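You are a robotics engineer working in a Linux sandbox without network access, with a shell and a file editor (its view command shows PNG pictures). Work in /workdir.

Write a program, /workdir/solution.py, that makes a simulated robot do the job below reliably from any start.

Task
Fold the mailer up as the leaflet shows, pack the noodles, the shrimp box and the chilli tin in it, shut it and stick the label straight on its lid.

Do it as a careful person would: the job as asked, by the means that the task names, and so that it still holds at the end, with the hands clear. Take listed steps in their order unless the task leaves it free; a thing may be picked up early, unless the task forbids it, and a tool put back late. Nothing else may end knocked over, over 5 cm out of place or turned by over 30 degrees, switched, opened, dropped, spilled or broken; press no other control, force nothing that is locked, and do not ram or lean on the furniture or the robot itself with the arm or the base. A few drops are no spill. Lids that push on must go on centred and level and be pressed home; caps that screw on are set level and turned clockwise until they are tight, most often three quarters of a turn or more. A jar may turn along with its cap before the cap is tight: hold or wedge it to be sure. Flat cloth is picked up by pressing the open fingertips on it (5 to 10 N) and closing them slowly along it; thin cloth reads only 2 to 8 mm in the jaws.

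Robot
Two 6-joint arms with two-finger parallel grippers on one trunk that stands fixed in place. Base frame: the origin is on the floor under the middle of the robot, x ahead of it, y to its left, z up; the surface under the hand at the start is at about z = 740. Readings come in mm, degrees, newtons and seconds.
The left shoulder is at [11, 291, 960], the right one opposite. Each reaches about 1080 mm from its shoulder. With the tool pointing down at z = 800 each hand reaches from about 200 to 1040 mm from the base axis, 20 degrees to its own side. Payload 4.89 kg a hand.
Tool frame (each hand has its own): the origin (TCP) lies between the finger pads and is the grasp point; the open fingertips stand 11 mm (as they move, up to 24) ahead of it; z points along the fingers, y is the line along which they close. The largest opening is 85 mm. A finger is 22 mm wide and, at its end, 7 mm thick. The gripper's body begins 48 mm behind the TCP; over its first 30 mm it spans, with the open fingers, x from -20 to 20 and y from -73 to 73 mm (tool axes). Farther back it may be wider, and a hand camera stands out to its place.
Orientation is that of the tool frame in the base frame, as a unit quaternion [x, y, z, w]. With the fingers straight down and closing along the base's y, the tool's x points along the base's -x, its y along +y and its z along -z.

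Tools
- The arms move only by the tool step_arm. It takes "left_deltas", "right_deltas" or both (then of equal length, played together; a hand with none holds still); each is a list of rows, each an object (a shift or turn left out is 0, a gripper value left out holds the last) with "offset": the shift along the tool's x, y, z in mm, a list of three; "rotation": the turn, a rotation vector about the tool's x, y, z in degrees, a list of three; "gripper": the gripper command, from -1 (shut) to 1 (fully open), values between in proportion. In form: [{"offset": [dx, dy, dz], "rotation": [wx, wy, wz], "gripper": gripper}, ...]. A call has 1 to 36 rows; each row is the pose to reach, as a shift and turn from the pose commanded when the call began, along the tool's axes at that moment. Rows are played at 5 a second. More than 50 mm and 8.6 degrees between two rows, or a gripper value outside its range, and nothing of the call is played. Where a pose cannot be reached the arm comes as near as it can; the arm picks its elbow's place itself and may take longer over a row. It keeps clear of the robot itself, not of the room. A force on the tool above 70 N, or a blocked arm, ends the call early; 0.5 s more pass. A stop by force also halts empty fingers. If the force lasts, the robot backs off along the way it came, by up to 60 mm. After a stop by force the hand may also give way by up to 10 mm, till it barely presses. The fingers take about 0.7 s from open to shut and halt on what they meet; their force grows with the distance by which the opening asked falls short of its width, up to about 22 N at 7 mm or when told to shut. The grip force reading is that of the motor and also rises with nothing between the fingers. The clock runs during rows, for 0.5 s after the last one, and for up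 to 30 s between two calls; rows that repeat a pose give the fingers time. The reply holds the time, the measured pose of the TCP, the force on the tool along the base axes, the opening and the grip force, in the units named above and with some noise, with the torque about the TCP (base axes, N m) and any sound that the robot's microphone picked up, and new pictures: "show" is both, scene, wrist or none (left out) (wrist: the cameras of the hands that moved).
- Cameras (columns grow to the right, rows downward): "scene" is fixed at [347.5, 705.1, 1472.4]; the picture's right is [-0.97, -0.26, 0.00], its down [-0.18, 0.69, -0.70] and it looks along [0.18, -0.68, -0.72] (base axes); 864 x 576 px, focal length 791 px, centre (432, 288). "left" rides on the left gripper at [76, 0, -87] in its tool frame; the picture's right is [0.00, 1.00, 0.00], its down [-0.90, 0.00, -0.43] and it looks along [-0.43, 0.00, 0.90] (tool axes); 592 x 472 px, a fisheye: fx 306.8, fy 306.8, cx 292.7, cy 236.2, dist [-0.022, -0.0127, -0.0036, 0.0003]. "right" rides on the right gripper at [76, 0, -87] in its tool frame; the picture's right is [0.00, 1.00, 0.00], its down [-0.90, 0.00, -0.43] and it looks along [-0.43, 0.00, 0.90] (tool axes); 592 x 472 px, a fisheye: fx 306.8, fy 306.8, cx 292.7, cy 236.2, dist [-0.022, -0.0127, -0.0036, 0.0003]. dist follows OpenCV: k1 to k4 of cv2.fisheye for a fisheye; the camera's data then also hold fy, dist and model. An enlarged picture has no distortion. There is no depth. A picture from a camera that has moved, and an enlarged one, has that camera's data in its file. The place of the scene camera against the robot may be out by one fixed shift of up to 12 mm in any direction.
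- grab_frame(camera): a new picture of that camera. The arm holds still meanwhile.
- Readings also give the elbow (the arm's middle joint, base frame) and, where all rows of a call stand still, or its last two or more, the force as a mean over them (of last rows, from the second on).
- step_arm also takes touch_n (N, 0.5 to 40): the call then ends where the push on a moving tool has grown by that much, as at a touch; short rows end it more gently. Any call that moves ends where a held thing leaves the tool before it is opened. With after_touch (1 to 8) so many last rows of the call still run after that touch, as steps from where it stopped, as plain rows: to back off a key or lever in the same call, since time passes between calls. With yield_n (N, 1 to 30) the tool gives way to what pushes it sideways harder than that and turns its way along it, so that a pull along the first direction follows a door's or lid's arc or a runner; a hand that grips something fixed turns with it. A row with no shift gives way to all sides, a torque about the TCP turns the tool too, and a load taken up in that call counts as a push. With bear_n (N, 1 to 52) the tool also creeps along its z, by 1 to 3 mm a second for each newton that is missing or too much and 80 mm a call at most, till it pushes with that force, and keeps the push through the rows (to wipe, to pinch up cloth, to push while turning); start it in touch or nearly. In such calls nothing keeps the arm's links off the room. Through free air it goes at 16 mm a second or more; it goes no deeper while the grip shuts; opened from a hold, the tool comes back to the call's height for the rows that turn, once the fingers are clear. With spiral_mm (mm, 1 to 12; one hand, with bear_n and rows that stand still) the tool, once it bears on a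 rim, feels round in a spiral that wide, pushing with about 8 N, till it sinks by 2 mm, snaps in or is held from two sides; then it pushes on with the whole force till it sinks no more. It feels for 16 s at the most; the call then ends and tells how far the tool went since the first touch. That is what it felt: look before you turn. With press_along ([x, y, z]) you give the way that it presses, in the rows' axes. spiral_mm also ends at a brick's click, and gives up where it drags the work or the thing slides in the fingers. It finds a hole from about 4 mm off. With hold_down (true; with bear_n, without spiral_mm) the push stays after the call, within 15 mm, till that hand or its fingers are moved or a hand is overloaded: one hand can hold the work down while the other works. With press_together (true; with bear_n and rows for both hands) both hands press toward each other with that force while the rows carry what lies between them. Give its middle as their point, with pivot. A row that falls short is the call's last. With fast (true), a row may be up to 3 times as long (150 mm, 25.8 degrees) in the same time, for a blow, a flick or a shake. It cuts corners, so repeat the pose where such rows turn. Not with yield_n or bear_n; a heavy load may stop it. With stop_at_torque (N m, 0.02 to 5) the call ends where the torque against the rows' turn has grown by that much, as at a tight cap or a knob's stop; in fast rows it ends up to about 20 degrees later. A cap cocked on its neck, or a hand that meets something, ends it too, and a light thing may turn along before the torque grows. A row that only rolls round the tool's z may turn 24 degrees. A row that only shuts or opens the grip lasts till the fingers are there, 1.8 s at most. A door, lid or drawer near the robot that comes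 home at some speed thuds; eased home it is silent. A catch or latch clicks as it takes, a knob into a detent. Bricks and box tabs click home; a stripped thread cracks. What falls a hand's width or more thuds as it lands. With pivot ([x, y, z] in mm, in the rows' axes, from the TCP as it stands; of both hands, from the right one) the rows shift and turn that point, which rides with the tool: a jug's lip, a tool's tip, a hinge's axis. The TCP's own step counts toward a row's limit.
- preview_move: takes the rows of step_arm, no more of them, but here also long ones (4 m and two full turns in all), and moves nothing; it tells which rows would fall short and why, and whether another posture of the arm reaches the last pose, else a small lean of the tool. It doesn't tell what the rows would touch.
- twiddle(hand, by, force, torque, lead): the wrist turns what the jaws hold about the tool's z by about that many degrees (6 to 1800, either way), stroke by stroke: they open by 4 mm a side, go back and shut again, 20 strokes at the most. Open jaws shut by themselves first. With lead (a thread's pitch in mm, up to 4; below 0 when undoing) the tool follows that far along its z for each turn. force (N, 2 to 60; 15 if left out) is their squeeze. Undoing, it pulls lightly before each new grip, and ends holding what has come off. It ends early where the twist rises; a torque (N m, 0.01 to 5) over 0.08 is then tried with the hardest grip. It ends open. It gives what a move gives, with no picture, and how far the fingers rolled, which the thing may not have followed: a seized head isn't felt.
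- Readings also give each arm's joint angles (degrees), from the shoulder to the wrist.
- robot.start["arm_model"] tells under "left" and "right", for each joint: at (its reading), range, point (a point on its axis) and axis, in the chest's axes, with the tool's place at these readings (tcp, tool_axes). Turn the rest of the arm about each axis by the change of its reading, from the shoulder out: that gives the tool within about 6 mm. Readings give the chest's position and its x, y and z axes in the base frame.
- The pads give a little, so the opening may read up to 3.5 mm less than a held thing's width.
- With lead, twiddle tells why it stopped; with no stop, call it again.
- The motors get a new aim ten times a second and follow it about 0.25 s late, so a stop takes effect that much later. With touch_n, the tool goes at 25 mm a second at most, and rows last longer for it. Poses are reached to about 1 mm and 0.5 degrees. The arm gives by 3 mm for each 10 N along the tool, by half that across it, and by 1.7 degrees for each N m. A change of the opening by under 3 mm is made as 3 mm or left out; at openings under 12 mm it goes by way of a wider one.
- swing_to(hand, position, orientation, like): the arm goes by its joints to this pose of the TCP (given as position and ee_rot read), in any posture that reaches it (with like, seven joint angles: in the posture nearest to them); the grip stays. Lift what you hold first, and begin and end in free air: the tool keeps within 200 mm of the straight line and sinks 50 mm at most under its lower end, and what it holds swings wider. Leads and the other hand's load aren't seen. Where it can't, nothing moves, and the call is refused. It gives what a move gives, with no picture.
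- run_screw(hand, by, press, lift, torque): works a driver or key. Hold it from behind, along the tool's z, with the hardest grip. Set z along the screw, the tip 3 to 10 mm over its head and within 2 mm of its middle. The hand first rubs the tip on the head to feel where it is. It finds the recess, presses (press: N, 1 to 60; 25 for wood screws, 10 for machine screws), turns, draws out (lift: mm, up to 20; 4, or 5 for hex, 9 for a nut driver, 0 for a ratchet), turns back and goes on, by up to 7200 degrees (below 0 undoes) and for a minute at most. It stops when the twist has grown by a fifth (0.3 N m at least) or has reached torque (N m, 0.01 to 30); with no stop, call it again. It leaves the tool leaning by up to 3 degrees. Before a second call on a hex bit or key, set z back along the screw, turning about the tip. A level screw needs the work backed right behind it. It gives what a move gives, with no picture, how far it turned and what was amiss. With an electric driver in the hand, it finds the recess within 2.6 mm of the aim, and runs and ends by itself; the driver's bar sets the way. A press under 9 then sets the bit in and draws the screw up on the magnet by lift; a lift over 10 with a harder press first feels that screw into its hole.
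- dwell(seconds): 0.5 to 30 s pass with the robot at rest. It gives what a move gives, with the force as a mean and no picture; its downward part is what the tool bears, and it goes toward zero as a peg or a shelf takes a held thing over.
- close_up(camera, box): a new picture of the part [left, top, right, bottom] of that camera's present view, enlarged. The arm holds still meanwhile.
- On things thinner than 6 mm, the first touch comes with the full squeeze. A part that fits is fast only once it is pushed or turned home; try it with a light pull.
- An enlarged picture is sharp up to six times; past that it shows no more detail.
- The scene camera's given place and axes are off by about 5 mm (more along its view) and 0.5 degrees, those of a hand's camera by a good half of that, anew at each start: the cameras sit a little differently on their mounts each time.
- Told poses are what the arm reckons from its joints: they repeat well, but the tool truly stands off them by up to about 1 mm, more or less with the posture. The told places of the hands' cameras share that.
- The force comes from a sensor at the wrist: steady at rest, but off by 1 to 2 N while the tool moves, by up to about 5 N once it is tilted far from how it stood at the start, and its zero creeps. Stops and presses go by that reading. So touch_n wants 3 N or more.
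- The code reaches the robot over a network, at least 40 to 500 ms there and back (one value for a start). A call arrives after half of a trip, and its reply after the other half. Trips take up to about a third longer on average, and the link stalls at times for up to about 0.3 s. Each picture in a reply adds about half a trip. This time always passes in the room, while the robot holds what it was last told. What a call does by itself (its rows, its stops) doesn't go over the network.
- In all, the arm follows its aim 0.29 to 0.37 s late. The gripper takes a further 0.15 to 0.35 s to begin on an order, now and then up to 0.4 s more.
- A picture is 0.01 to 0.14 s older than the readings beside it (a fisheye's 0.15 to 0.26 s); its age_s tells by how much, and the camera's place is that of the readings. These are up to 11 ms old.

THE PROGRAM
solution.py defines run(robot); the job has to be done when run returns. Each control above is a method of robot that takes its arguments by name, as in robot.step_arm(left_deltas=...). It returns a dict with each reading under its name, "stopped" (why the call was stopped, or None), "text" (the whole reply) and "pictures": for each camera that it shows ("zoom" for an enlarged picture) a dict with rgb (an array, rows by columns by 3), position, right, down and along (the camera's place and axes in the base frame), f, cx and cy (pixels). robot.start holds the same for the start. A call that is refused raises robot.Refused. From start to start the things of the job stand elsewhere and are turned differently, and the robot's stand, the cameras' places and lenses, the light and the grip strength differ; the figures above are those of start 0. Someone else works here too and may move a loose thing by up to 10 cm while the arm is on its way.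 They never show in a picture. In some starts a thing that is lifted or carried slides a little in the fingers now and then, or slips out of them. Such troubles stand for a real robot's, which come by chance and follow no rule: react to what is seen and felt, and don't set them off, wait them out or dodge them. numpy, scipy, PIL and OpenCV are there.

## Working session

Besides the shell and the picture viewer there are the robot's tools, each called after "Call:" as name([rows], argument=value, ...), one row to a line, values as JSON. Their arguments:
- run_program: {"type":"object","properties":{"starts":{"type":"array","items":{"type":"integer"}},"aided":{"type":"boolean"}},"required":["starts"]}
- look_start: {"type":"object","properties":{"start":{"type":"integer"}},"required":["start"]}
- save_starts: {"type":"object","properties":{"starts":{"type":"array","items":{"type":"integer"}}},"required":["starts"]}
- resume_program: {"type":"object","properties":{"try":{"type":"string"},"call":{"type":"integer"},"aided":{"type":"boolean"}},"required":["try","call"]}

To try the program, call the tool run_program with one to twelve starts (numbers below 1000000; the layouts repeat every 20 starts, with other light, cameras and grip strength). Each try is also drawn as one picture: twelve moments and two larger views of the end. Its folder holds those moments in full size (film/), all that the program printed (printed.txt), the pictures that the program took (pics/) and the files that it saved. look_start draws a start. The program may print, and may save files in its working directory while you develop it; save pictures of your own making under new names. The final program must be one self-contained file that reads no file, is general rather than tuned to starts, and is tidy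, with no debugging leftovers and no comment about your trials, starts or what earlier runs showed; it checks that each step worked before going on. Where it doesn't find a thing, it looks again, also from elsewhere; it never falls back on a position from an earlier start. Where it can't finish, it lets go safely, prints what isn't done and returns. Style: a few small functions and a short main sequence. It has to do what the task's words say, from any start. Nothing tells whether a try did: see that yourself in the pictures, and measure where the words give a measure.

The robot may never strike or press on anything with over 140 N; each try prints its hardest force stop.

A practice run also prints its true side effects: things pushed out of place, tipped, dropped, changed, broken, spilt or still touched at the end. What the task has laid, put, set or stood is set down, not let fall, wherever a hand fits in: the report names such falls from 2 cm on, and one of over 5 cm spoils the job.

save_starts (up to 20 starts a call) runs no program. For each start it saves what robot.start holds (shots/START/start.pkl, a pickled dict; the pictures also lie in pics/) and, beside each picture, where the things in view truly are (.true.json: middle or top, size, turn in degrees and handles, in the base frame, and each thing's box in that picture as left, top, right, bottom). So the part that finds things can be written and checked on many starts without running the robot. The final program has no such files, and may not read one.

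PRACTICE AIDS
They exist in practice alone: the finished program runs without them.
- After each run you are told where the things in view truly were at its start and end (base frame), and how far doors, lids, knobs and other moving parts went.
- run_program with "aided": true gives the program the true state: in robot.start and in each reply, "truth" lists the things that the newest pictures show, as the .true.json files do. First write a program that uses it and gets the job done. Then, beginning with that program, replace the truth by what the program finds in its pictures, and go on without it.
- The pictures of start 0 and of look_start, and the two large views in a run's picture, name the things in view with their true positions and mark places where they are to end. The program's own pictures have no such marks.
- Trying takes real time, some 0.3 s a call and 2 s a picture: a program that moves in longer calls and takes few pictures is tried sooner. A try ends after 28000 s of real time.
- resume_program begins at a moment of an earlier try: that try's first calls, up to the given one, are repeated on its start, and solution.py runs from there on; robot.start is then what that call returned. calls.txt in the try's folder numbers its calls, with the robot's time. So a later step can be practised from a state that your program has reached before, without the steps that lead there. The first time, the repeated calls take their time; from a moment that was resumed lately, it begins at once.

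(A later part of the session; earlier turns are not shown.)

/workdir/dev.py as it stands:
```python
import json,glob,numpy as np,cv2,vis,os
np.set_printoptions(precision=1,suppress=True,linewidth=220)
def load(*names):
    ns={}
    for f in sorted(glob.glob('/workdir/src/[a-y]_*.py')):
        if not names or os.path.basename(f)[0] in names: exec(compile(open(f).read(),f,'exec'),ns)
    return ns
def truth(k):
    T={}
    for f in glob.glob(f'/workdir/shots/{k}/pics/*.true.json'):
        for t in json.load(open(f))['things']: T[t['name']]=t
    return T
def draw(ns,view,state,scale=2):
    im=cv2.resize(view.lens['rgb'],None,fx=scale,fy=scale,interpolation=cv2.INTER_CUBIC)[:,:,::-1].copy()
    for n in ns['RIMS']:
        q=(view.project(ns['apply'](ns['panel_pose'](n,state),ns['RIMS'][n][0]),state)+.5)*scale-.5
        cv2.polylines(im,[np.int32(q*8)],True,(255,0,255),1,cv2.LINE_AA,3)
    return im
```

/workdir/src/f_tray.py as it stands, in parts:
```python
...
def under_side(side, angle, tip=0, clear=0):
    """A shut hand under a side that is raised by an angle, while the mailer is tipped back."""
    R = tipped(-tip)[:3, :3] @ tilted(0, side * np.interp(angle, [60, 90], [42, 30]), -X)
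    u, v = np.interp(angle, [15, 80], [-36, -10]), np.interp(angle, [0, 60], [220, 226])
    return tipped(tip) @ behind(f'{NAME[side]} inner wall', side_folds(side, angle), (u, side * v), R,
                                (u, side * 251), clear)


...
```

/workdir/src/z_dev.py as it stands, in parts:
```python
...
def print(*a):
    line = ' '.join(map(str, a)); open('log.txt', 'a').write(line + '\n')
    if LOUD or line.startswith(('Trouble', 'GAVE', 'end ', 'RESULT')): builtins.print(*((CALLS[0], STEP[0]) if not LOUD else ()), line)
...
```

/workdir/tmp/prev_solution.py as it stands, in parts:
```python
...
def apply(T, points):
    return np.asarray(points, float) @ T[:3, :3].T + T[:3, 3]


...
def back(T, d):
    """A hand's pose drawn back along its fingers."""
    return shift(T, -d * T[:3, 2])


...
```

Call:
run_program(starts=[71,73,77,78,72,69])

```text
start 71: the program ran to its end; ended at 651 s after 319 calls; force stops 0; side effects: none; picture: runs/094_start71/film.png
truly, at the start (base frame, mm): mailer middle [585.0, 95.0, 741.0], turned -91.0 degrees; noodles middle [747.0, -294.0, 758.0], turned -85.0 degrees; mailer inside top [589.0, 95.0, 743.0], turned -91.0 degrees; shrimp box middle [659.0, -294.0, 758.0], turned -90.0 degrees; chilli tin middle [571.0, -304.0, 758.0], turned -87.0 degrees; label middle [665.0, 493.0, 815.0], turned -110.0 degrees; mailer left front ear middle [490.0, 220.0, 741.0], turned to 0.0 degrees (shut 90.0, open 0.0); mailer left outer wall middle [587.0, 230.0, 741.0], turned to 0.0 degrees (shut 90.0, open 0.0); mailer front wall middle [487.0, 97.0, 741.0], turned to 0.0 degrees (shut 90.0, open 0.0); mailer left wall top middle [588.0, 270.0, 741.0], turned to 0.0 degrees (shut 90.0, open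 0.0); goods board middle [659.0, -299.0, 745.0], turned -87.0 degrees; mailer left inner wall middle [589.0, 310.0, 741.0], turned to 0.0 degrees (shut 90.0, open 0.0); mailer left back ear middle [684.0, 216.0, 741.0], turned to 0.0 degrees (shut 90.0, open 0.0); mailer back wall middle [683.0, 94.0, 741.0], turned to -0.0 degrees (shut 90.0, open 0.0); mailer right inner wall middle [581.0, -119.0, 741.0], turned to 0.0 degrees (shut 90.0, open 0.0); mailer right front ear middle [486.0, -25.0, 741.0], turned to 0.0 degrees (shut 90.0, open 0.0)
truly, at the end (base frame, mm): label middle [622.0, 78.0, 814.0], turned -90.0 degrees; mailer right wall top middle [623.0, 4.0, 814.0], turned to 93.0 degrees (shut 90.0, open 0.0); mailer left wall top middle [620.0, 194.0, 814.0], turned to 93.5 degrees (shut 90.0, open 0.0); mailer right lid wing middle [624.0, 15.0, 785.0], turned to 94.9 degrees (shut 90.0, open 0.0); mailer left lid wing middle [622.0, 185.0, 785.0], turned to 93.3 degrees (shut 90.0, open 0.0); mailer right outer wall middle [623.0, 1.0, 778.0], turned to 89.6 degrees (shut 90.0, open 0.0); mailer left outer wall middle [620.0, 198.0, 778.0], turned to 89.6 degrees (shut 90.0, open 0.0); mailer right inner wall middle [623.0, 8.0, 778.0], turned to 86.4 degrees (shut 90.0, open 0.0); mailer left inner wall middle [620.0, 191.0, 778.0], turned to 85.9 degrees (shut 90.0, open 0.0); mailer lid middle [622.0, 99.0, 812.0], turned to 91.5 degrees (shut 90.0, open 0.0); mailer front wall middle [559.0, 98.0, 778.0], turned to 89.4 degrees (shut 90.0, open 0.0); mailer back wall middle [682.0, 100.0, 778.0], turned to 90.7 degrees (shut 90.0, open 0.0); label feeder middle [700.0, 481.0, 777.0], turned -110.0 degrees; goods board middle [659.0, -299.0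, 745.0], turned -87.0 degrees
truly, parts that move: mailer left front ear turns from 90 (shut) to 0 (open) degrees: 0 at the start, -67.2 to 167.9 on the way, 89.6 at the end; mailer left outer wall turns from 90 (shut) to 0 (open) degrees: 0 at the start, 0 to 90.3 on the way, 89.6 at the end; mailer front wall turns from 90 (shut) to 0 (open) degrees: 0 at the start, 0 to 158 on the way, 89.4 at the end; mailer left wall top turns from 90 (shut) to 0 (open) degrees: 0 at the start, 0 to 98.4 on the way, 93.5 at the end; mailer left inner wall turns from 90 (shut) to 0 (open) degrees: 0 at the start, -0.1 to 104.1 on the way, 85.9 at the end; mailer left back ear turns from 90 (shut) to 0 (open) degrees: 0 at the start, -48.4 to 170.4 on the way, 89.6 at the end; mailer back wall turns from 90 (shut) to 0 (open) degrees: -0 at the start, -0 to 153.9 on the way, 90.7 at the end; mailer right inner wall turns from 90 (shut) to 0 (open) degrees: 0 at the start, -0.5 to 110.3 on the way, 86.4 at the end
319 smooth_label() end call 319 t 649.9

start 73: the program ran to its end; ended at 698 s after 325 calls; force stops 0; side effects: none; picture: runs/094_start73/film.png
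truly, at the start (base frame, mm): mailer middle [614.0, -86.0, 741.0], turned -103.0 degrees; noodles middle [747.0, -368.0, 758.0], turned -65.0 degrees; mailer inside top [618.0, -86.0, 743.0], turned -103.0 degrees; shrimp box middle [664.0, -398.0, 758.0], turned -70.0 degrees; chilli tin middle [586.0, -438.0, 758.0], turned -67.0 degrees; label middle [725.0, 303.0, 815.0], turned -94.0 degrees; goods board middle [666.0, -403.0, 745.0], turned -67.0 degrees; mailer right inner wall middle [564.0, -294.0, 741.0], turned to 0.0 degrees (shut 90.0, open 0.0); mailer right wall top middle [573.0, -256.0, 741.0], turned to 0.0 degrees (shut 90.0, open 0.0); mailer left front ear middle [548.0, 56.0, 741.0], turned to -0.0 degrees (shut 90.0, open 0.0); mailer right outer wall middle [582.0, -217.0, 741.0], turned to 0.0 degrees (shut 90.0, open 0.0); mailer left wall top middle [654.0, 85.0, 741.0], turned to 0.0 degrees (shut 90.0, open 0.0); mailer left outer wall middle [645.0, 46.0, 741.0], turned to 0.0 degrees (shut 90.0, open 0.0); mailer left inner wall middle [663.0, 123.0, 741.0], turned to 0.0 degrees (shut 90.0, open 0.0); mailer right front ear middle [491.0, -182.0, 741.0], turned to -0.0 degrees (shut 90.0, open 0.0); mailer right back ear middle [679.0, -227.0, 741.0], turned to 0.0 degrees (shut 90.0, open 0.0)
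truly, at the end (base frame, mm): label middle [621.0, -49.0, 814.0], turned -90.0 degrees; mailer left wall top middle [622.0, 67.0, 814.0], turned to 93.3 degrees (shut 90.0, open 0.0); mailer right wall top middle [624.0, -123.0, 814.0], turned to 93.1 degrees (shut 90.0, open 0.0); mailer left lid wing middle [624.0, 57.0, 785.0], turned to 93.7 degrees (shut 90.0, open 0.0); mailer right lid wing middle [626.0, -113.0, 785.0], turned to 94.0 degrees (shut 90.0, open 0.0); mailer left outer wall middle [622.0, 71.0, 778.0], turned to 89.6 degrees (shut 90.0, open 0.0); mailer right outer wall middle [624.0, -127.0, 778.0], turned to 89.6 degrees (shut 90.0, open 0.0); mailer right inner wall middle [624.0, -119.0, 778.0], turned to 86.3 degrees (shut 90.0, open 0.0); mailer lid middle [624.0, -28.0, 812.0], turned to 91.5 degrees (shut 90.0, open 0.0); mailer front wall middle [561.0, -29.0, 778.0], turned to 89.4 degrees (shut 90.0, open 0.0); mailer back wall middle [684.0, -27.0, 778.0], turned to 90.7 degrees (shut 90.0, open 0.0); mailer tuck flap middle [564.0, -29.0, 777.0], turned to 88.1 degrees (shut 90.0, open 0.0); label feeder middle [762.0, 301.0, 777.0], turned -94.0 degrees; goods board middle [666.0, -403.0, 745.0], turned -67.0 degrees
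truly, parts that move: mailer right inner wall turns from 90 (shut) to 0 (open) degrees: 0 at the start, -0.4 to 110.9 on the way, 86.3 at the end; mailer right wall top turns from 90 (shut) to 0 (open) degrees: 0 at the start, -0.5 to 99.1 on the way, 93.1 at the end; mailer left front ear turns from 90 (shut) to 0 (open) degrees: -0 at the start, -68.9 to 166.2 on the way, 89.6 at the end; mailer right outer wall turns from 90 (shut) to 0 (open) degrees: 0 at the start, 0 to 90.3 on the way, 89.6 at the end; mailer left wall top turns from 90 (shut) to 0 (open) degrees: 0 at the start, 0 to 98.5 on the way, 93.3 at the end; mailer left outer wall turns from 90 (shut) to 0 (open) degrees: 0 at the start, 0 to 90.3 on the way, 89.6 at the end; mailer left inner wall turns from 90 (shut) to 0 (open) degrees: 0 at the start, -0.1 to 102.9 on the way, 86.1 at the end; mailer right front ear turns from 90 (shut) to 0 (open) degrees: -0 at the start, -68.9 to 165.2 on the way, 89.6 at the end
325 smooth_label() end call 325 t 697.5

start 77: the program ran to its end; ended at 714 s after 342 calls; force stops 1, the hardest at 139 N; side effects: none; picture: runs/094_start77/film.png
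truly, at the start (base frame, mm): mailer middle [415.0, 64.0, 741.0], turned -91.0 degrees; noodles middle [382.0, -327.0, 758.0], turned 88.0 degrees; mailer inside top [419.0, 64.0, 743.0], turned -91.0 degrees; shrimp box middle [470.0, -339.0, 758.0], turned 83.0 degrees; chilli tin middle [558.0, -340.0, 758.0], turned 86.0 degrees; label middle [458.0, 400.0, 815.0], turned -91.0 degrees; mailer left back ear middle [514.0, 185.0, 741.0], turned to 0.0 degrees (shut 90.0, open 0.0); mailer back wall middle [513.0, 63.0, 741.0], turned to -0.0 degrees (shut 90.0, open 0.0); mailer left lid wing middle [611.0, 176.0, 741.0], turned to 0.0 degrees (shut 90.0, open 0.0); mailer lid middle [610.0, 61.0, 741.0], turned to -0.0 degrees (shut 90.0, open 0.0); mailer left outer wall middle [417.0, 199.0, 741.0], turned to 0.0 degrees (shut 90.0, open 0.0); mailer left wall top middle [418.0, 239.0, 741.0], turned to 0.0 degrees (shut 90.0, open 0.0); mailer tuck flap middle [702.0, 60.0, 741.0], turned to -0.0 degrees (shut 90.0, open 0.0); mailer right back ear middle [510.0, -60.0, 741.0], turned to 0.0 degrees (shut 90.0, open 0.0); mailer right lid wing middle [608.0, -53.0, 741.0], turned to 0.0 degrees (shut 90.0, open 0.0); mailer left inner wall middle [418.0, 278.0, 741.0], turned to 0.0 degrees (shut 90.0, open 0.0)
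truly, at the end (base frame, mm): label middle [502.0, 28.0, 814.0], turned -90.0 degrees; mailer right wall top middle [500.0, -46.0, 814.0], turned to 93.1 degrees (shut 90.0, open 0.0); mailer left wall top middle [499.0, 144.0, 814.0], turned to 94.1 degrees (shut 90.0, open 0.0); mailer right lid wing middle [501.0, -36.0, 785.0], turned to 93.9 degrees (shut 90.0, open 0.0); mailer left lid wing middle [501.0, 134.0, 785.0], turned to 94.1 degrees (shut 90.0, open 0.0); mailer right outer wall middle [500.0, -50.0, 778.0], turned to 89.6 degrees (shut 90.0, open 0.0); mailer left outer wall middle [499.0, 147.0, 778.0], turned to 89.7 degrees (shut 90.0, open 0.0); mailer right inner wall middle [500.0, -43.0, 778.0], turned to 86.3 degrees (shut 90.0, open 0.0); mailer left inner wall middle [499.0, 140.0, 778.0], turned to 85.3 degrees (shut 90.0, open 0.0); mailer lid middle [500.0, 49.0, 812.0], turned to 91.5 degrees (shut 90.0, open 0.0); mailer back wall middle [561.0, 49.0, 778.0], turned to 90.7 degrees (shut 90.0, open 0.0); mailer front wall middle [438.0, 49.0, 778.0], turned to 89.4 degrees (shut 90.0, open 0.0); label feeder middle [495.0, 399.0, 777.0], turned -91.0 degrees; goods board middle [470.0, -334.0, 745.0], turned 86.0 degrees
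truly, parts that move: mailer left back ear turns from 90 (shut) to 0 (open) degrees: 0 at the start, -47.7 to 172 on the way, 89.6 at the end; mailer back wall turns from 90 (shut) to 0 (open) degrees: -0 at the start, -0 to 153.6 on the way, 90.7 at the end; mailer left lid wing turns from 90 (shut) to 0 (open) degrees: 0 at the start, -1.5 to 172 on the way, 94.1 at the end; mailer lid turns from 90 (shut) to 0 (open) degrees: -0 at the start, -12 to 91.5 on the way, 91.5 at the end; mailer left outer wall turns from 90 (shut) to 0 (open) degrees: 0 at the start, -0.1 to 90.4 on the way, 89.7 at the end; mailer left wall top turns from 90 (shut) to 0 (open) degrees: 0 at the start, 0 to 98.9 on the way, 94.1 at the end; mailer tuck flap turns from 90 (shut) to 0 (open) degrees: -0 at the start, -0 to 109 on the way, 88.1 at the end; mailer right back ear turns from 90 (shut) to 0 (open) degrees: 0 at the start, -47.7 to 164.1 on the way, 89.6 at the end
132 fold_side(1,) Trouble: a hand met something.
342 smooth_label() end call 342 t 713.4

start 78: the program ran to its end; ended at 731 s after 342 calls; force stops 0; side effects: chilli tin was let fall 5 cm into its place; picture: runs/094_start78/film.png
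truly, at the start (base frame, mm): mailer middle [462.0, 116.0, 741.0], turned -114.0 degrees; noodles middle [560.0, -267.0, 758.0], turned -64.0 degrees; mailer inside top [466.0, 114.0, 743.0], turned -114.0 degrees; shrimp box middle [477.0, -298.0, 758.0], turned -69.0 degrees; chilli tin middle [399.0, -338.0, 758.0], turned -66.0 degrees; label middle [481.0, 462.0, 815.0], turned -68.0 degrees; mailer left outer wall middle [516.0, 240.0, 741.0], turned to 0.0 degrees (shut 90.0, open 0.0); mailer left back ear middle [600.0, 189.0, 741.0], turned to 0.0 degrees (shut 90.0, open 0.0); mailer left wall top middle [532.0, 276.0, 741.0], turned to 0.0 degrees (shut 90.0, open 0.0); mailer back wall middle [552.0, 77.0, 741.0], turned to -0.0 degrees (shut 90.0, open 0.0); goods board middle [479.0, -302.0, 745.0], turned -66.0 degrees; mailer left inner wall middle [548.0, 312.0, 741.0], turned to 0.0 degrees (shut 90.0, open 0.0); mailer left front ear middle [423.0, 267.0, 741.0], turned to -0.0 degrees (shut 90.0, open 0.0); mailer left lid wing middle [686.0, 143.0, 741.0], turned to 0.0 degrees (shut 90.0, open 0.0); mailer front wall middle [373.0, 155.0, 741.0], turned to 0.0 degrees (shut 90.0, open 0.0); mailer lid middle [641.0, 38.0, 741.0], turned to -0.0 degrees (shut 90.0, open 0.0)
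truly, at the end (base frame, mm): label middle [500.0, 91.0, 814.0], turned -90.0 degrees; mailer left wall top middle [499.0, 207.0, 814.0], turned to 93.2 degrees (shut 90.0, open 0.0); mailer right wall top middle [500.0, 17.0, 814.0], turned to 93.2 degrees (shut 90.0, open 0.0); mailer left lid wing middle [501.0, 197.0, 785.0], turned to 94.0 degrees (shut 90.0, open 0.0); mailer right lid wing middle [502.0, 27.0, 785.0], turned to 94.0 degrees (shut 90.0, open 0.0); mailer left outer wall middle [499.0, 210.0, 778.0], turned to 89.6 degrees (shut 90.0, open 0.0); mailer right outer wall middle [500.0, 13.0, 778.0], turned to 89.6 degrees (shut 90.0, open 0.0); mailer right inner wall middle [500.0, 21.0, 778.0], turned to 86.3 degrees (shut 90.0, open 0.0); mailer lid middle [500.0, 112.0, 812.0], turned to 91.5 degrees (shut 90.0, open 0.0); mailer back wall middle [561.0, 112.0, 778.0], turned to 90.7 degrees (shut 90.0, open 0.0); mailer front wall middle [438.0, 112.0, 778.0], turned to 89.4 degrees (shut 90.0, open 0.0); label feeder middle [515.0, 476.0, 777.0], turned -68.0 degrees; goods board middle [479.0, -302.0, 745.0], turned -66.0 degrees
truly, parts that move: mailer left outer wall turns from 90 (shut) to 0 (open) degrees: 0 at the start, 0 to 90.3 on the way, 89.6 at the end; mailer left back ear turns from 90 (shut) to 0 (open) degrees: 0 at the start, -53.3 to 172 on the way, 89.6 at the end; mailer left wall top turns from 90 (shut) to 0 (open) degrees: 0 at the start, 0 to 98.4 on the way, 93.2 at the end; mailer back wall turns from 90 (shut) to 0 (open) degrees: -0 at the start, -0 to 155.2 on the way, 90.7 at the end; mailer left inner wall turns from 90 (shut) to 0 (open) degrees: 0 at the start, -0.1 to 105.8 on the way, 86.2 at the end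; mailer left front ear turns from 90 (shut) to 0 (open) degrees: -0 at the start, -69.3 to 167.4 on the way, 89.6 at the end; mailer left lid wing turns from 90 (shut) to 0 (open) degrees: 0 at the start, -1.1 to 172 on the way, 94 at the end; mailer front wall turns from 90 (shut) to 0 (open) degrees: 0 at the start, 0 to 158.6 on the way, 89.4 at the end
215 pack('chilli tin',) Trouble: the chilli tin slipped from the fingers.
342 smooth_label() end call 342 t 729.2

start 72: the program ran to its end; ended at 676 s after 319 calls; force stops 0; side effects: none; picture: runs/094_start72/film.png
truly, at the start (base frame, mm): mailer middle [568.0, 31.0, 741.0], turned -65.0 degrees; noodles middle [752.0, -365.0, 758.0], turned -97.0 degrees; mailer inside top [572.0, 33.0, 743.0], turned -65.0 degrees; shrimp box middle [666.0, -346.0, 758.0], turned -102.0 degrees; chilli tin middle [579.0, -336.0, 758.0], turned -99.0 degrees; label middle [636.0, 401.0, 815.0], turned -71.0 degrees; goods board middle [665.0, -350.0, 745.0], turned -99.0 degrees; mailer right inner wall middle [657.0, -163.0, 741.0], turned to 0.0 degrees (shut 90.0, open 0.0); mailer right wall top middle [641.0, -128.0, 741.0], turned to 0.0 degrees (shut 90.0, open 0.0); mailer left lid wing middle [697.0, 216.0, 741.0], turned to 0.0 degrees (shut 90.0, open 0.0); mailer left back ear middle [604.0, 183.0, 741.0], turned to 0.0 degrees (shut 90.0, open 0.0); mailer right front ear middle [531.0, -121.0, 741.0], turned to -0.0 degrees (shut 90.0, open 0.0); mailer right outer wall middle [624.0, -92.0, 741.0], turned to 0.0 degrees (shut 90.0, open 0.0); label feeder middle [671.0, 413.0, 777.0], turned -71.0 degrees; mailer lid middle [745.0, 112.0, 741.0], turned to -0.0 degrees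 (shut 90.0, open 0.0); mailer back wall middle [657.0, 72.0, 741.0], turned to -0.0 degrees (shut 90.0, open 0.0)
truly, at the end (base frame, mm): label middle [577.0, 23.0, 814.0], turned -89.0 degrees; mailer right wall top middle [577.0, -50.0, 814.0], turned to 93.1 degrees (shut 90.0, open 0.0); mailer left wall top middle [575.0, 140.0, 814.0], turned to 93.3 degrees (shut 90.0, open 0.0); mailer right lid wing middle [578.0, -40.0, 785.0], turned to 94.2 degrees (shut 90.0, open 0.0); mailer left lid wing middle [577.0, 131.0, 785.0], turned to 93.5 degrees (shut 90.0, open 0.0); mailer right outer wall middle [577.0, -53.0, 778.0], turned to 89.6 degrees (shut 90.0, open 0.0); mailer left outer wall middle [575.0, 144.0, 778.0], turned to 89.6 degrees (shut 90.0, open 0.0); mailer right inner wall middle [577.0, -46.0, 778.0], turned to 86.3 degrees (shut 90.0, open 0.0); mailer left inner wall middle [575.0, 137.0, 778.0], turned to 86.2 degrees (shut 90.0, open 0.0); mailer lid middle [576.0, 45.0, 812.0], turned to 91.5 degrees (shut 90.0, open 0.0); mailer back wall middle [637.0, 46.0, 778.0], turned to 90.7 degrees (shut 90.0, open 0.0); mailer front wall middle [514.0, 45.0, 778.0], turned to 89.4 degrees (shut 90.0, open 0.0); label feeder middle [671.0, 413.0, 777.0], turned -71.0 degrees; goods board middle [665.0, -351.0, 745.0], turned -99.0 degrees
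truly, parts that move: mailer right inner wall turns from 90 (shut) to 0 (open) degrees: 0 at the start, -0.4 to 109.7 on the way, 86.3 at the end; mailer right wall top turns from 90 (shut) to 0 (open) degrees: 0 at the start, -0.5 to 99.1 on the way, 93.1 at the end; mailer left lid wing turns from 90 (shut) to 0 (open) degrees: 0 at the start, 0 to 172 on the way, 93.5 at the end; mailer left back ear turns from 90 (shut) to 0 (open) degrees: 0 at the start, -47.1 to 171.8 on the way, 89.6 at the end; mailer right front ear turns from 90 (shut) to 0 (open) degrees: -0 at the start, -69.5 to 164.8 on the way, 89.6 at the end; mailer right outer wall turns from 90 (shut) to 0 (open) degrees: 0 at the start, 0 to 90.3 on the way, 89.6 at the end; mailer lid turns from 90 (shut) to 0 (open) degrees: -0 at the start, -12.6 to 91.5 on the way, 91.5 at the end; mailer back wall turns from 90 (shut) to 0 (open) degrees: -0 at the start, -0 to 153.5 on the way, 90.7 at the end
319 smooth_label() end call 319 t 675.8

start 69: the program ran to its end; ended at 679 s after 342 calls; force stops 0; side effects: none; picture: runs/094_start69/film.png
truly, at the start (base frame, mm): mailer middle [489.0, -84.0, 741.0], turned -78.0 degrees; noodles middle [708.0, -413.0, 758.0], turned -77.0 degrees; mailer inside top [493.0, -84.0, 743.0], turned -78.0 degrees; shrimp box middle [620.0, -424.0, 758.0], turned -82.0 degrees; chilli tin middle [535.0, -446.0, 758.0], turned -79.0 degrees; label middle [582.0, 297.0, 815.0], turned -73.0 degrees; mailer left back ear middle [558.0, 56.0, 741.0], turned to 0.0 degrees (shut 90.0, open 0.0); mailer left wall top middle [452.0, 86.0, 741.0], turned to 0.0 degrees (shut 90.0, open 0.0); mailer left outer wall middle [460.0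, 48.0, 741.0], turned to 0.0 degrees (shut 90.0, open 0.0); mailer left inner wall middle [444.0, 125.0, 741.0], turned to 0.0 degrees (shut 90.0, open 0.0); mailer left lid wing middle [655.0, 69.0, 741.0], turned to 0.0 degrees (shut 90.0, open 0.0); label feeder middle [617.0, 308.0, 777.0], turned -73.0 degrees; mailer back wall middle [585.0, -63.0, 741.0], turned to -0.0 degrees (shut 90.0, open 0.0); mailer lid middle [679.0, -43.0, 741.0], turned to -0.0 degrees (shut 90.0, open 0.0); mailer left front ear middle [369.0, 15.0, 741.0], turned to -0.0 degrees (shut 90.0, open 0.0); goods board middle [621.0, -429.0, 745.0], turned -79.0 degrees
truly, at the end (base frame, mm): label middle [523.0, -67.0, 814.0], turned -89.0 degrees; mailer right wall top middle [523.0, -141.0, 814.0], turned to 93.0 degrees (shut 90.0, open 0.0); mailer left wall top middle [521.0, 50.0, 814.0], turned to 93.3 degrees (shut 90.0, open 0.0); mailer right lid wing middle [525.0, -131.0, 785.0], turned to 93.5 degrees (shut 90.0, open 0.0); mailer left lid wing middle [523.0, 40.0, 785.0], turned to 93.9 degrees (shut 90.0, open 0.0); mailer right outer wall middle [523.0, -144.0, 778.0], turned to 89.6 degrees (shut 90.0, open 0.0); mailer left outer wall middle [521.0, 53.0, 778.0], turned to 89.6 degrees (shut 90.0, open 0.0); mailer right inner wall middle [523.0, -137.0, 778.0], turned to 86.4 degrees (shut 90.0, open 0.0); mailer lid middle [523.0, -45.0, 812.0], turned to 91.5 degrees (shut 90.0, open 0.0); mailer back wall middle [583.0, -45.0, 778.0], turned to 90.7 degrees (shut 90.0, open 0.0); mailer front wall middle [460.0, -46.0, 778.0], turned to 89.4 degrees (shut 90.0, open 0.0); label feeder middle [617.0, 308.0, 777.0], turned -73.0 degrees; goods board middle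 [621.0, -429.0, 745.0], turned -79.0 degrees
truly, parts that move: mailer left back ear turns from 90 (shut) to 0 (open) degrees: 0 at the start, -46.3 to 172 on the way, 89.6 at the end; mailer left wall top turns from 90 (shut) to 0 (open) degrees: 0 at the start, 0 to 98.3 on the way, 93.3 at the end; mailer left outer wall turns from 90 (shut) to 0 (open) degrees: 0 at the start, 0 to 90.3 on the way, 89.6 at the end; mailer left inner wall turns from 90 (shut) to 0 (open) degrees: 0 at the start, -0.1 to 109.9 on the way, 86.1 at the end; mailer left lid wing turns from 90 (shut) to 0 (open) degrees: 0 at the start, 0 to 172 on the way, 93.9 at the end; mailer back wall turns from 90 (shut) to 0 (open) degrees: -0 at the start, -0 to 153.3 on the way, 90.7 at the end; mailer lid turns from 90 (shut) to 0 (open) degrees: -0 at the start, -12.6 to 91.5 on the way, 91.5 at the end; mailer left front ear turns from 90 (shut) to 0 (open) degrees: -0 at the start, -70.3 to 166.4 on the way, 89.6 at the end
205 pack('chilli tin',) Trouble: the chilli tin slipped from the fingers.
342 smooth_label() end call 342 t 677.9
```

```bash
cd /workdir; grep -n -A16 "== fold_side \[  *1\|== fold_side \[1" runs/094_start77/log.txt; echo; sed -n 112,140p runs/094_start77/calls.txt | tr '\n' ';'; echo; for k in 78 69; do sed -n '/== pack ..chilli/,/== fold_wing/p' runs/094_start$k/log.txt; done; sed -n '/== pack ..noo/,/== pack ..shr/p' runs/089_start65/log.txt; ls runs/094_start77/film runs/094_start78/film | tr '\n' ' '
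```

```text
23:== fold_side [  1.  470.  -32.5] call 112 t 258.1
24-  see 114 [471.7  42.8  -0.2] err  mf 0.002/1 0.2s
25-  see 119 [470.5 -32.4  -0.1] err  mf 0.002/1 0.2s
26-    stop 132 stopped in row 5 (left hand): the force on the tool passed its limit at 139 N (the readings are from
27-Trouble: a hand met something.
28-  see 141 [476.3 -37.3   4.4] err  mf 0.000/1 0.6s LOW=-1/? LWT=1/? LIW=1/?
29-  see 143 [476.6 -37.3   4.4] err  mf 0.000/1 0.2s
30-  see 148 [470.7 -33.5  -0. ] err  mf 0.000/1 0.2s
31-     175 heard: click, click
32-  see 183 [472.2 -33.7  -0. ] err  mf 0.000/1 0.5s BW=89/? FW=91/?
33-== place_tray [500.   48.2] call 183 t 395.4
34-  see 185 [472.6 -34.4   0.2] err  mf 0.000/1 0.3s
35-  see 193 [499.6  48.5  -0.5] err  mf 0.000/1 0.5s
36-== pack ['noodles' '3'] call 193 t 410.7
37-  see 196 [500.8  48.7  -0.8] err  mf 0.000/1 0.2s
38-  see 200 [500.5  48.6  -0.6] err  mf 0.000/1 0.2s
39-  spot 202 noodles [ 383. -328.  750.   -2.    1.] None

112 258.5 s grab_frame;113 261.6 s step_arm;114 261.7 s grab_frame;115 263.3 s step_arm;116 265.2 s step_arm;117 266.8 s step_arm;118 268.3 s step_arm;119 268.4 s grab_frame;120 273.0 s step_arm;121 274.5 s step_arm;122 280.0 s step_arm;123 281.6 s step_arm;124 282.7 s step_arm;125 284.6 s step_arm;126 286.1 s step_arm;127 291.4 s step_arm;128 293.0 s step_arm;129 294.1 s step_arm;130 295.8 s step_arm;131 297.7 s step_arm;132 299.3 s step_arm;133 301.7 s step_arm;134 302.8 s step_arm;135 304.5 s step_arm;136 306.2 s step_arm;137 307.4 s step_arm;138 308.9 s step_arm;139 312.6 s step_arm;140 312.8 s grab_frame;
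== pack ['chilli tin' '36'] call 207 t 468.0
  spot 209 chilli tin [ 398.  -340.   750.     0.     0.9] None
    stop 215 stopped in row 19 (right hand): the held thing left the tool; the commanded pose is now the measured
Trouble: the chilli tin slipped from the fingers.
    stop 217 stopped in row 2 (left hand): the held thing left the tool; the commanded pose is now the measured o
  see 225 [498.3 110.5  -0.1] err  mf 0.000/1 0.6s
  see 228 [499.3 111.3  -0.3] err  mf 0.000/1 0.3s
  see 232 [499.9 109.6  -0.4] err  mf 0.001/1 0.3s
== fold_wing [-1] call 233 t 513.1
== pack ['chilli tin' '36'] call 197 t 411.2
  spot 199 chilli tin [ 536.  -448.   750.     0.     0.9] None
    stop 205 stopped in row 4 (right hand): the held thing left the tool; the commanded pose is now the measured 
Trouble: the chilli tin slipped from the fingers.
    stop 207 stopped in row 2 (left hand): the held thing left the tool; the commanded pose is now the measured o
  see 215 [520.3 -46.2  -0.5] err  mf 0.001/1 0.5s
  see 218 [521.2 -46.2  -0.6] err  mf 0.000/1 0.2s
  see 222 [520.7 -47.2  -0.6] err  mf 0.000/1 0.2s
  spot 225 chilli tin [ 533.  -421.   750.     0.     0.9] None
  spot 227 chilli tin [ 533.  -421.   750.     0.     0.9] None
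== fold_wing [-1] call 236 t 479.6
== pack ['noodles' '3'] call 171 t 389.1
  see 174 [499.7  62.1  -0.4] err  mf 0.000/1 0.3s
  see 178 [499.7  61.3  -0.2] err  mf 0.000/1 0.2s
  spot 180 noodles [ 590.  -304.   750.     2.     0.9] None
    stop 186 stopped in row 5 (right hand): the held thing left the tool; the commanded pose is now the measured 
Trouble: the noodles slipped from the fingers.
    stop 188 stopped in row 2 (left hand): the held thing left the tool; the commanded pose is now the measured o
  see 196 [499.3  61.5  -0. ] err  mf 0.000/1 0.6s
  see 199 [499.1  62.1  -0.2] err  mf 0.000/1 0.3s
  see 203 [499.7  61.9  -0. ] err  mf 0.000/1 0.3s
  spot 206 noodles [ 560.  -268.   750.    -2.     0.9] None
  spot 208 noodles [ 560. -268.  750.   -2.    1.] None
  spot 216 noodles [ 584.  -268.   750.     2.     0.9] None
  spot 218 noodles [ 584. -268.  750.   -2.    1.] None
== pack ['shrimp box' '20'] call 226 t 507.2
runs/094_start77/film: 00_0s.png 01_29s.png 02_67s.png 03_95s.png 04_122s.png 05_167s.png 06_239s.png 07_298s.png 08_374s.png 09_470s.png 10_648s.png 11_714s.png  runs/094_start78/film: 00_0s.png 01_31s.png 02_70s.png 03_99s.png 04_128s.png 05_186s.png 06_236s.png 07_333s.png 08_413s.png 09_514s.png 10_713s.png 11_731s.png 
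```

View /workdir/runs/094_start77/film/07_298s.png

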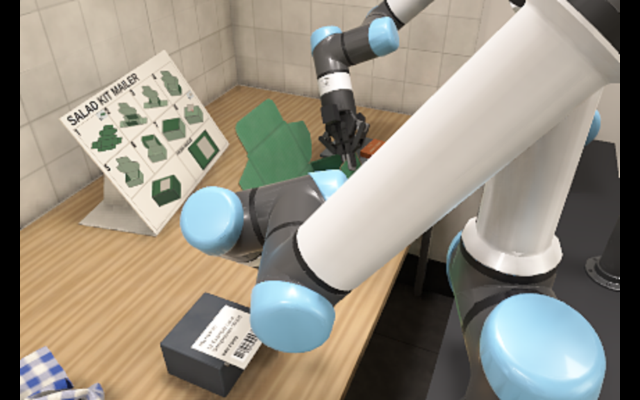

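```bash
cd /workdir && grep -n "stop 132" runs/094_start77/log.txt | cut -c1-400; grep plan runs/094_start77/log.txt; cat > tmp/k2.py <<'EOF'
import sys; sys.path.insert(0,'/workdir')
from dev import *
globals().update(load())
T=truth(17); print({k:v for k,v in T['label feeder'].items()}); print(T['label'])
side=1
start=under_side(side,0,30,5)
pts={'tip':(0,0,24),'link+':(0,62,-62),'link-':(0,-62,-62),'body+':(0,73,-78),'body-':(0,-73,-78),'cam':(98,0,-100),'wrist':(0,0,-142)}
for name,P in (('start',start),('back45',back(start,45)),('s21',under_side(side,21,0)),('below',under_side(side,28,0,12)),('below75',back(under_side(side,28,0,12),75))):
    print(name,{k:apply(P,p).round().tolist() for k,p in pts.items()})
EOF
python tmp/k2.py
```

```text
26:    stop 132 stopped in row 5 (left hand): the force on the tool passed its limit at 139 N (the readings are from
  plan [ 284.  -246.   342.5] mounts [[5.1, 0.5, -1.6, 0.0, -0.1, 0.0], [-0.5, 1.0, -2.5, 0.0, 0.0, 0.2]]
{'name': 'label feeder', 'centre': [495.0, 399.0, 777.0], 'size': [120.0, 118.0, 75.0], 'yaw': -91.0, 'tilt': 0, 'foot_top_z': [740.0, 815.0], 'box': [378, -11, 542, 135]}
{'name': 'label', 'centre': [458.0, 400.0, 815.0], 'size': [92.0, 92.0, 0.0], 'yaw': -91.0, 'tilt': 0, 'foot_top_z': [814.0, 816.0], 'box': [411, -24, 535, 91]}
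start {'tip': [-41.0, 242.0, 18.0], 'link+': [-41.0, 346.0, 40.0], 'link-': [-41.0, 253.0, 123.0], 'body+': [-41.0, 364.0, 45.0], 'body-': [-41.0, 256.0, 143.0], 'cam': [-139.0, 325.0, 110.0], 'wrist': [-41.0, 353.0, 141.0]}
back45 {'tip': [-41.0, 272.0, 52.0], 'link+': [-41.0, 376.0, 74.0], 'link-': [-41.0, 284.0, 157.0], 'body+': [-41.0, 395.0, 78.0], 'body-': [-41.0, 286.0, 176.0], 'cam': [-139.0, 355.0, 144.0], 'wrist': [-41.0, 383.0, 175.0]}
s21 {'tip': [-34.0, 231.0, 25.0], 'link+': [-34.0, 335.0, 47.0], 'link-': [-34.0, 243.0, 130.0], 'body+': [-34.0, 354.0, 52.0], 'body-': [-34.0, 245.0, 150.0], 'cam': [-132.0, 314.0, 117.0], 'wrist': [-34.0, 342.0, 148.0]}
below {'tip': [-31.0, 233.0, 35.0], 'link+': [-31.0, 337.0, 57.0], 'link-': [-31.0, 245.0, 140.0], 'body+': [-31.0, 356.0, 62.0], 'body-': [-31.0, 247.0, 159.0], 'cam': [-129.0, 316.0, 127.0], 'wrist': [-31.0, 344.0, 158.0]}
below75 {'tip': [-31.0, 283.0, 90.0], 'link+': [-31.0, 387.0, 113.0], 'link-': [-31.0, 295.0, 196.0], 'body+': [-31.0, 406.0, 117.0], 'body-': [-31.0, 297.0, 215.0], 'cam': [-129.0, 366.0, 182.0], 'wrist': [-31.0, 394.0, 214.0]}
```

```bash
cd /workdir && grep -B1 -H "slipped from" runs/*/log.txt | grep -v "^--" | cut -c1-120 | paste - - | sed 's/the held thing left.*Trouble//' ; grep -l "pack" runs/0[6-9]*/log.txt | wc -l; grep -H "Trouble" runs/0[6-9]*/log.txt | sed 's/runs\///; s/\/log.txt:Trouble://' | uniq -c | tail -50; ls runs/094_start78/pics | grep png | sed -n '/^24/,/^29/p' | tr '\n' ' '
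```

```text
runs/063_start0/log.txt-    stop 181 stopped in row 6 (right hand): : the noodles slipped from the fingers.
runs/069_start0/log.txt-    stop 179 stopped in row 5 (right hand): : the noodles slipped from the fingers.
runs/073_start21/log.txt-    stop 44 stopped in row 13 (right hand): : the card slipped from the fingers.
runs/089_start65/log.txt-    stop 186 stopped in row 5 (right hand): : the noodles slipped from the fingers.
runs/094_start69/log.txt-    stop 205 stopped in row 4 (right hand): : the chilli tin slipped from the fingers.
runs/094_start78/log.txt-    stop 215 stopped in row 19 (right hand): : the chilli tin slipped from the fingers.
35
      1 063_start0 the noodles slipped from the fingers.
      1 063_start17 the mailer is not seen in the shape that it should have.
      1 063_start6 the noodles is not seen in the tray.
      2 063_start6 the noodles is not found.
      1 063_start8 the right tabs do not click in.
      1 069_start0 the noodles slipped from the fingers.
      4 069_start17 a hand met something.
      4 069_start8 a place is out of reach.
      1 072_start5 a hand met something.
      1 072_start5 a finger came down on something beside the chilli tin.
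      1 073_start21 the card slipped from the fingers.
      3 073_start21 the back wall does not stay up.
      1 073_start23 the shrimp box is not seen in the tray.
      3 073_start23 the shrimp box is not found.
      1 073_start27 a hand met something.
      3 073_start27 the mailer is not seen in the shape that it should have.
      1 077_start27 a hand met something.
      4 080_start30 a place is out of reach.
      4 080_start34 a place is out of reach.
      4 080_start41 a place is out of reach.
      4 084_start36 a finger came down on something beside the noodles.
      4 084_start39 a place is out of reach.
      1 089_start65 the noodles slipped from the fingers.
      1 094_start69 the chilli tin slipped from the fingers.
      1 094_start77 a hand met something.
      1 094_start78 the chilli tin slipped from the fingers.
249_right.png 250_right.png 265_left.png 266_right.png 269_right.png 273_right.png 274_right.png 284_left.png 285_right.png 288_left.png 293_left.png 
```

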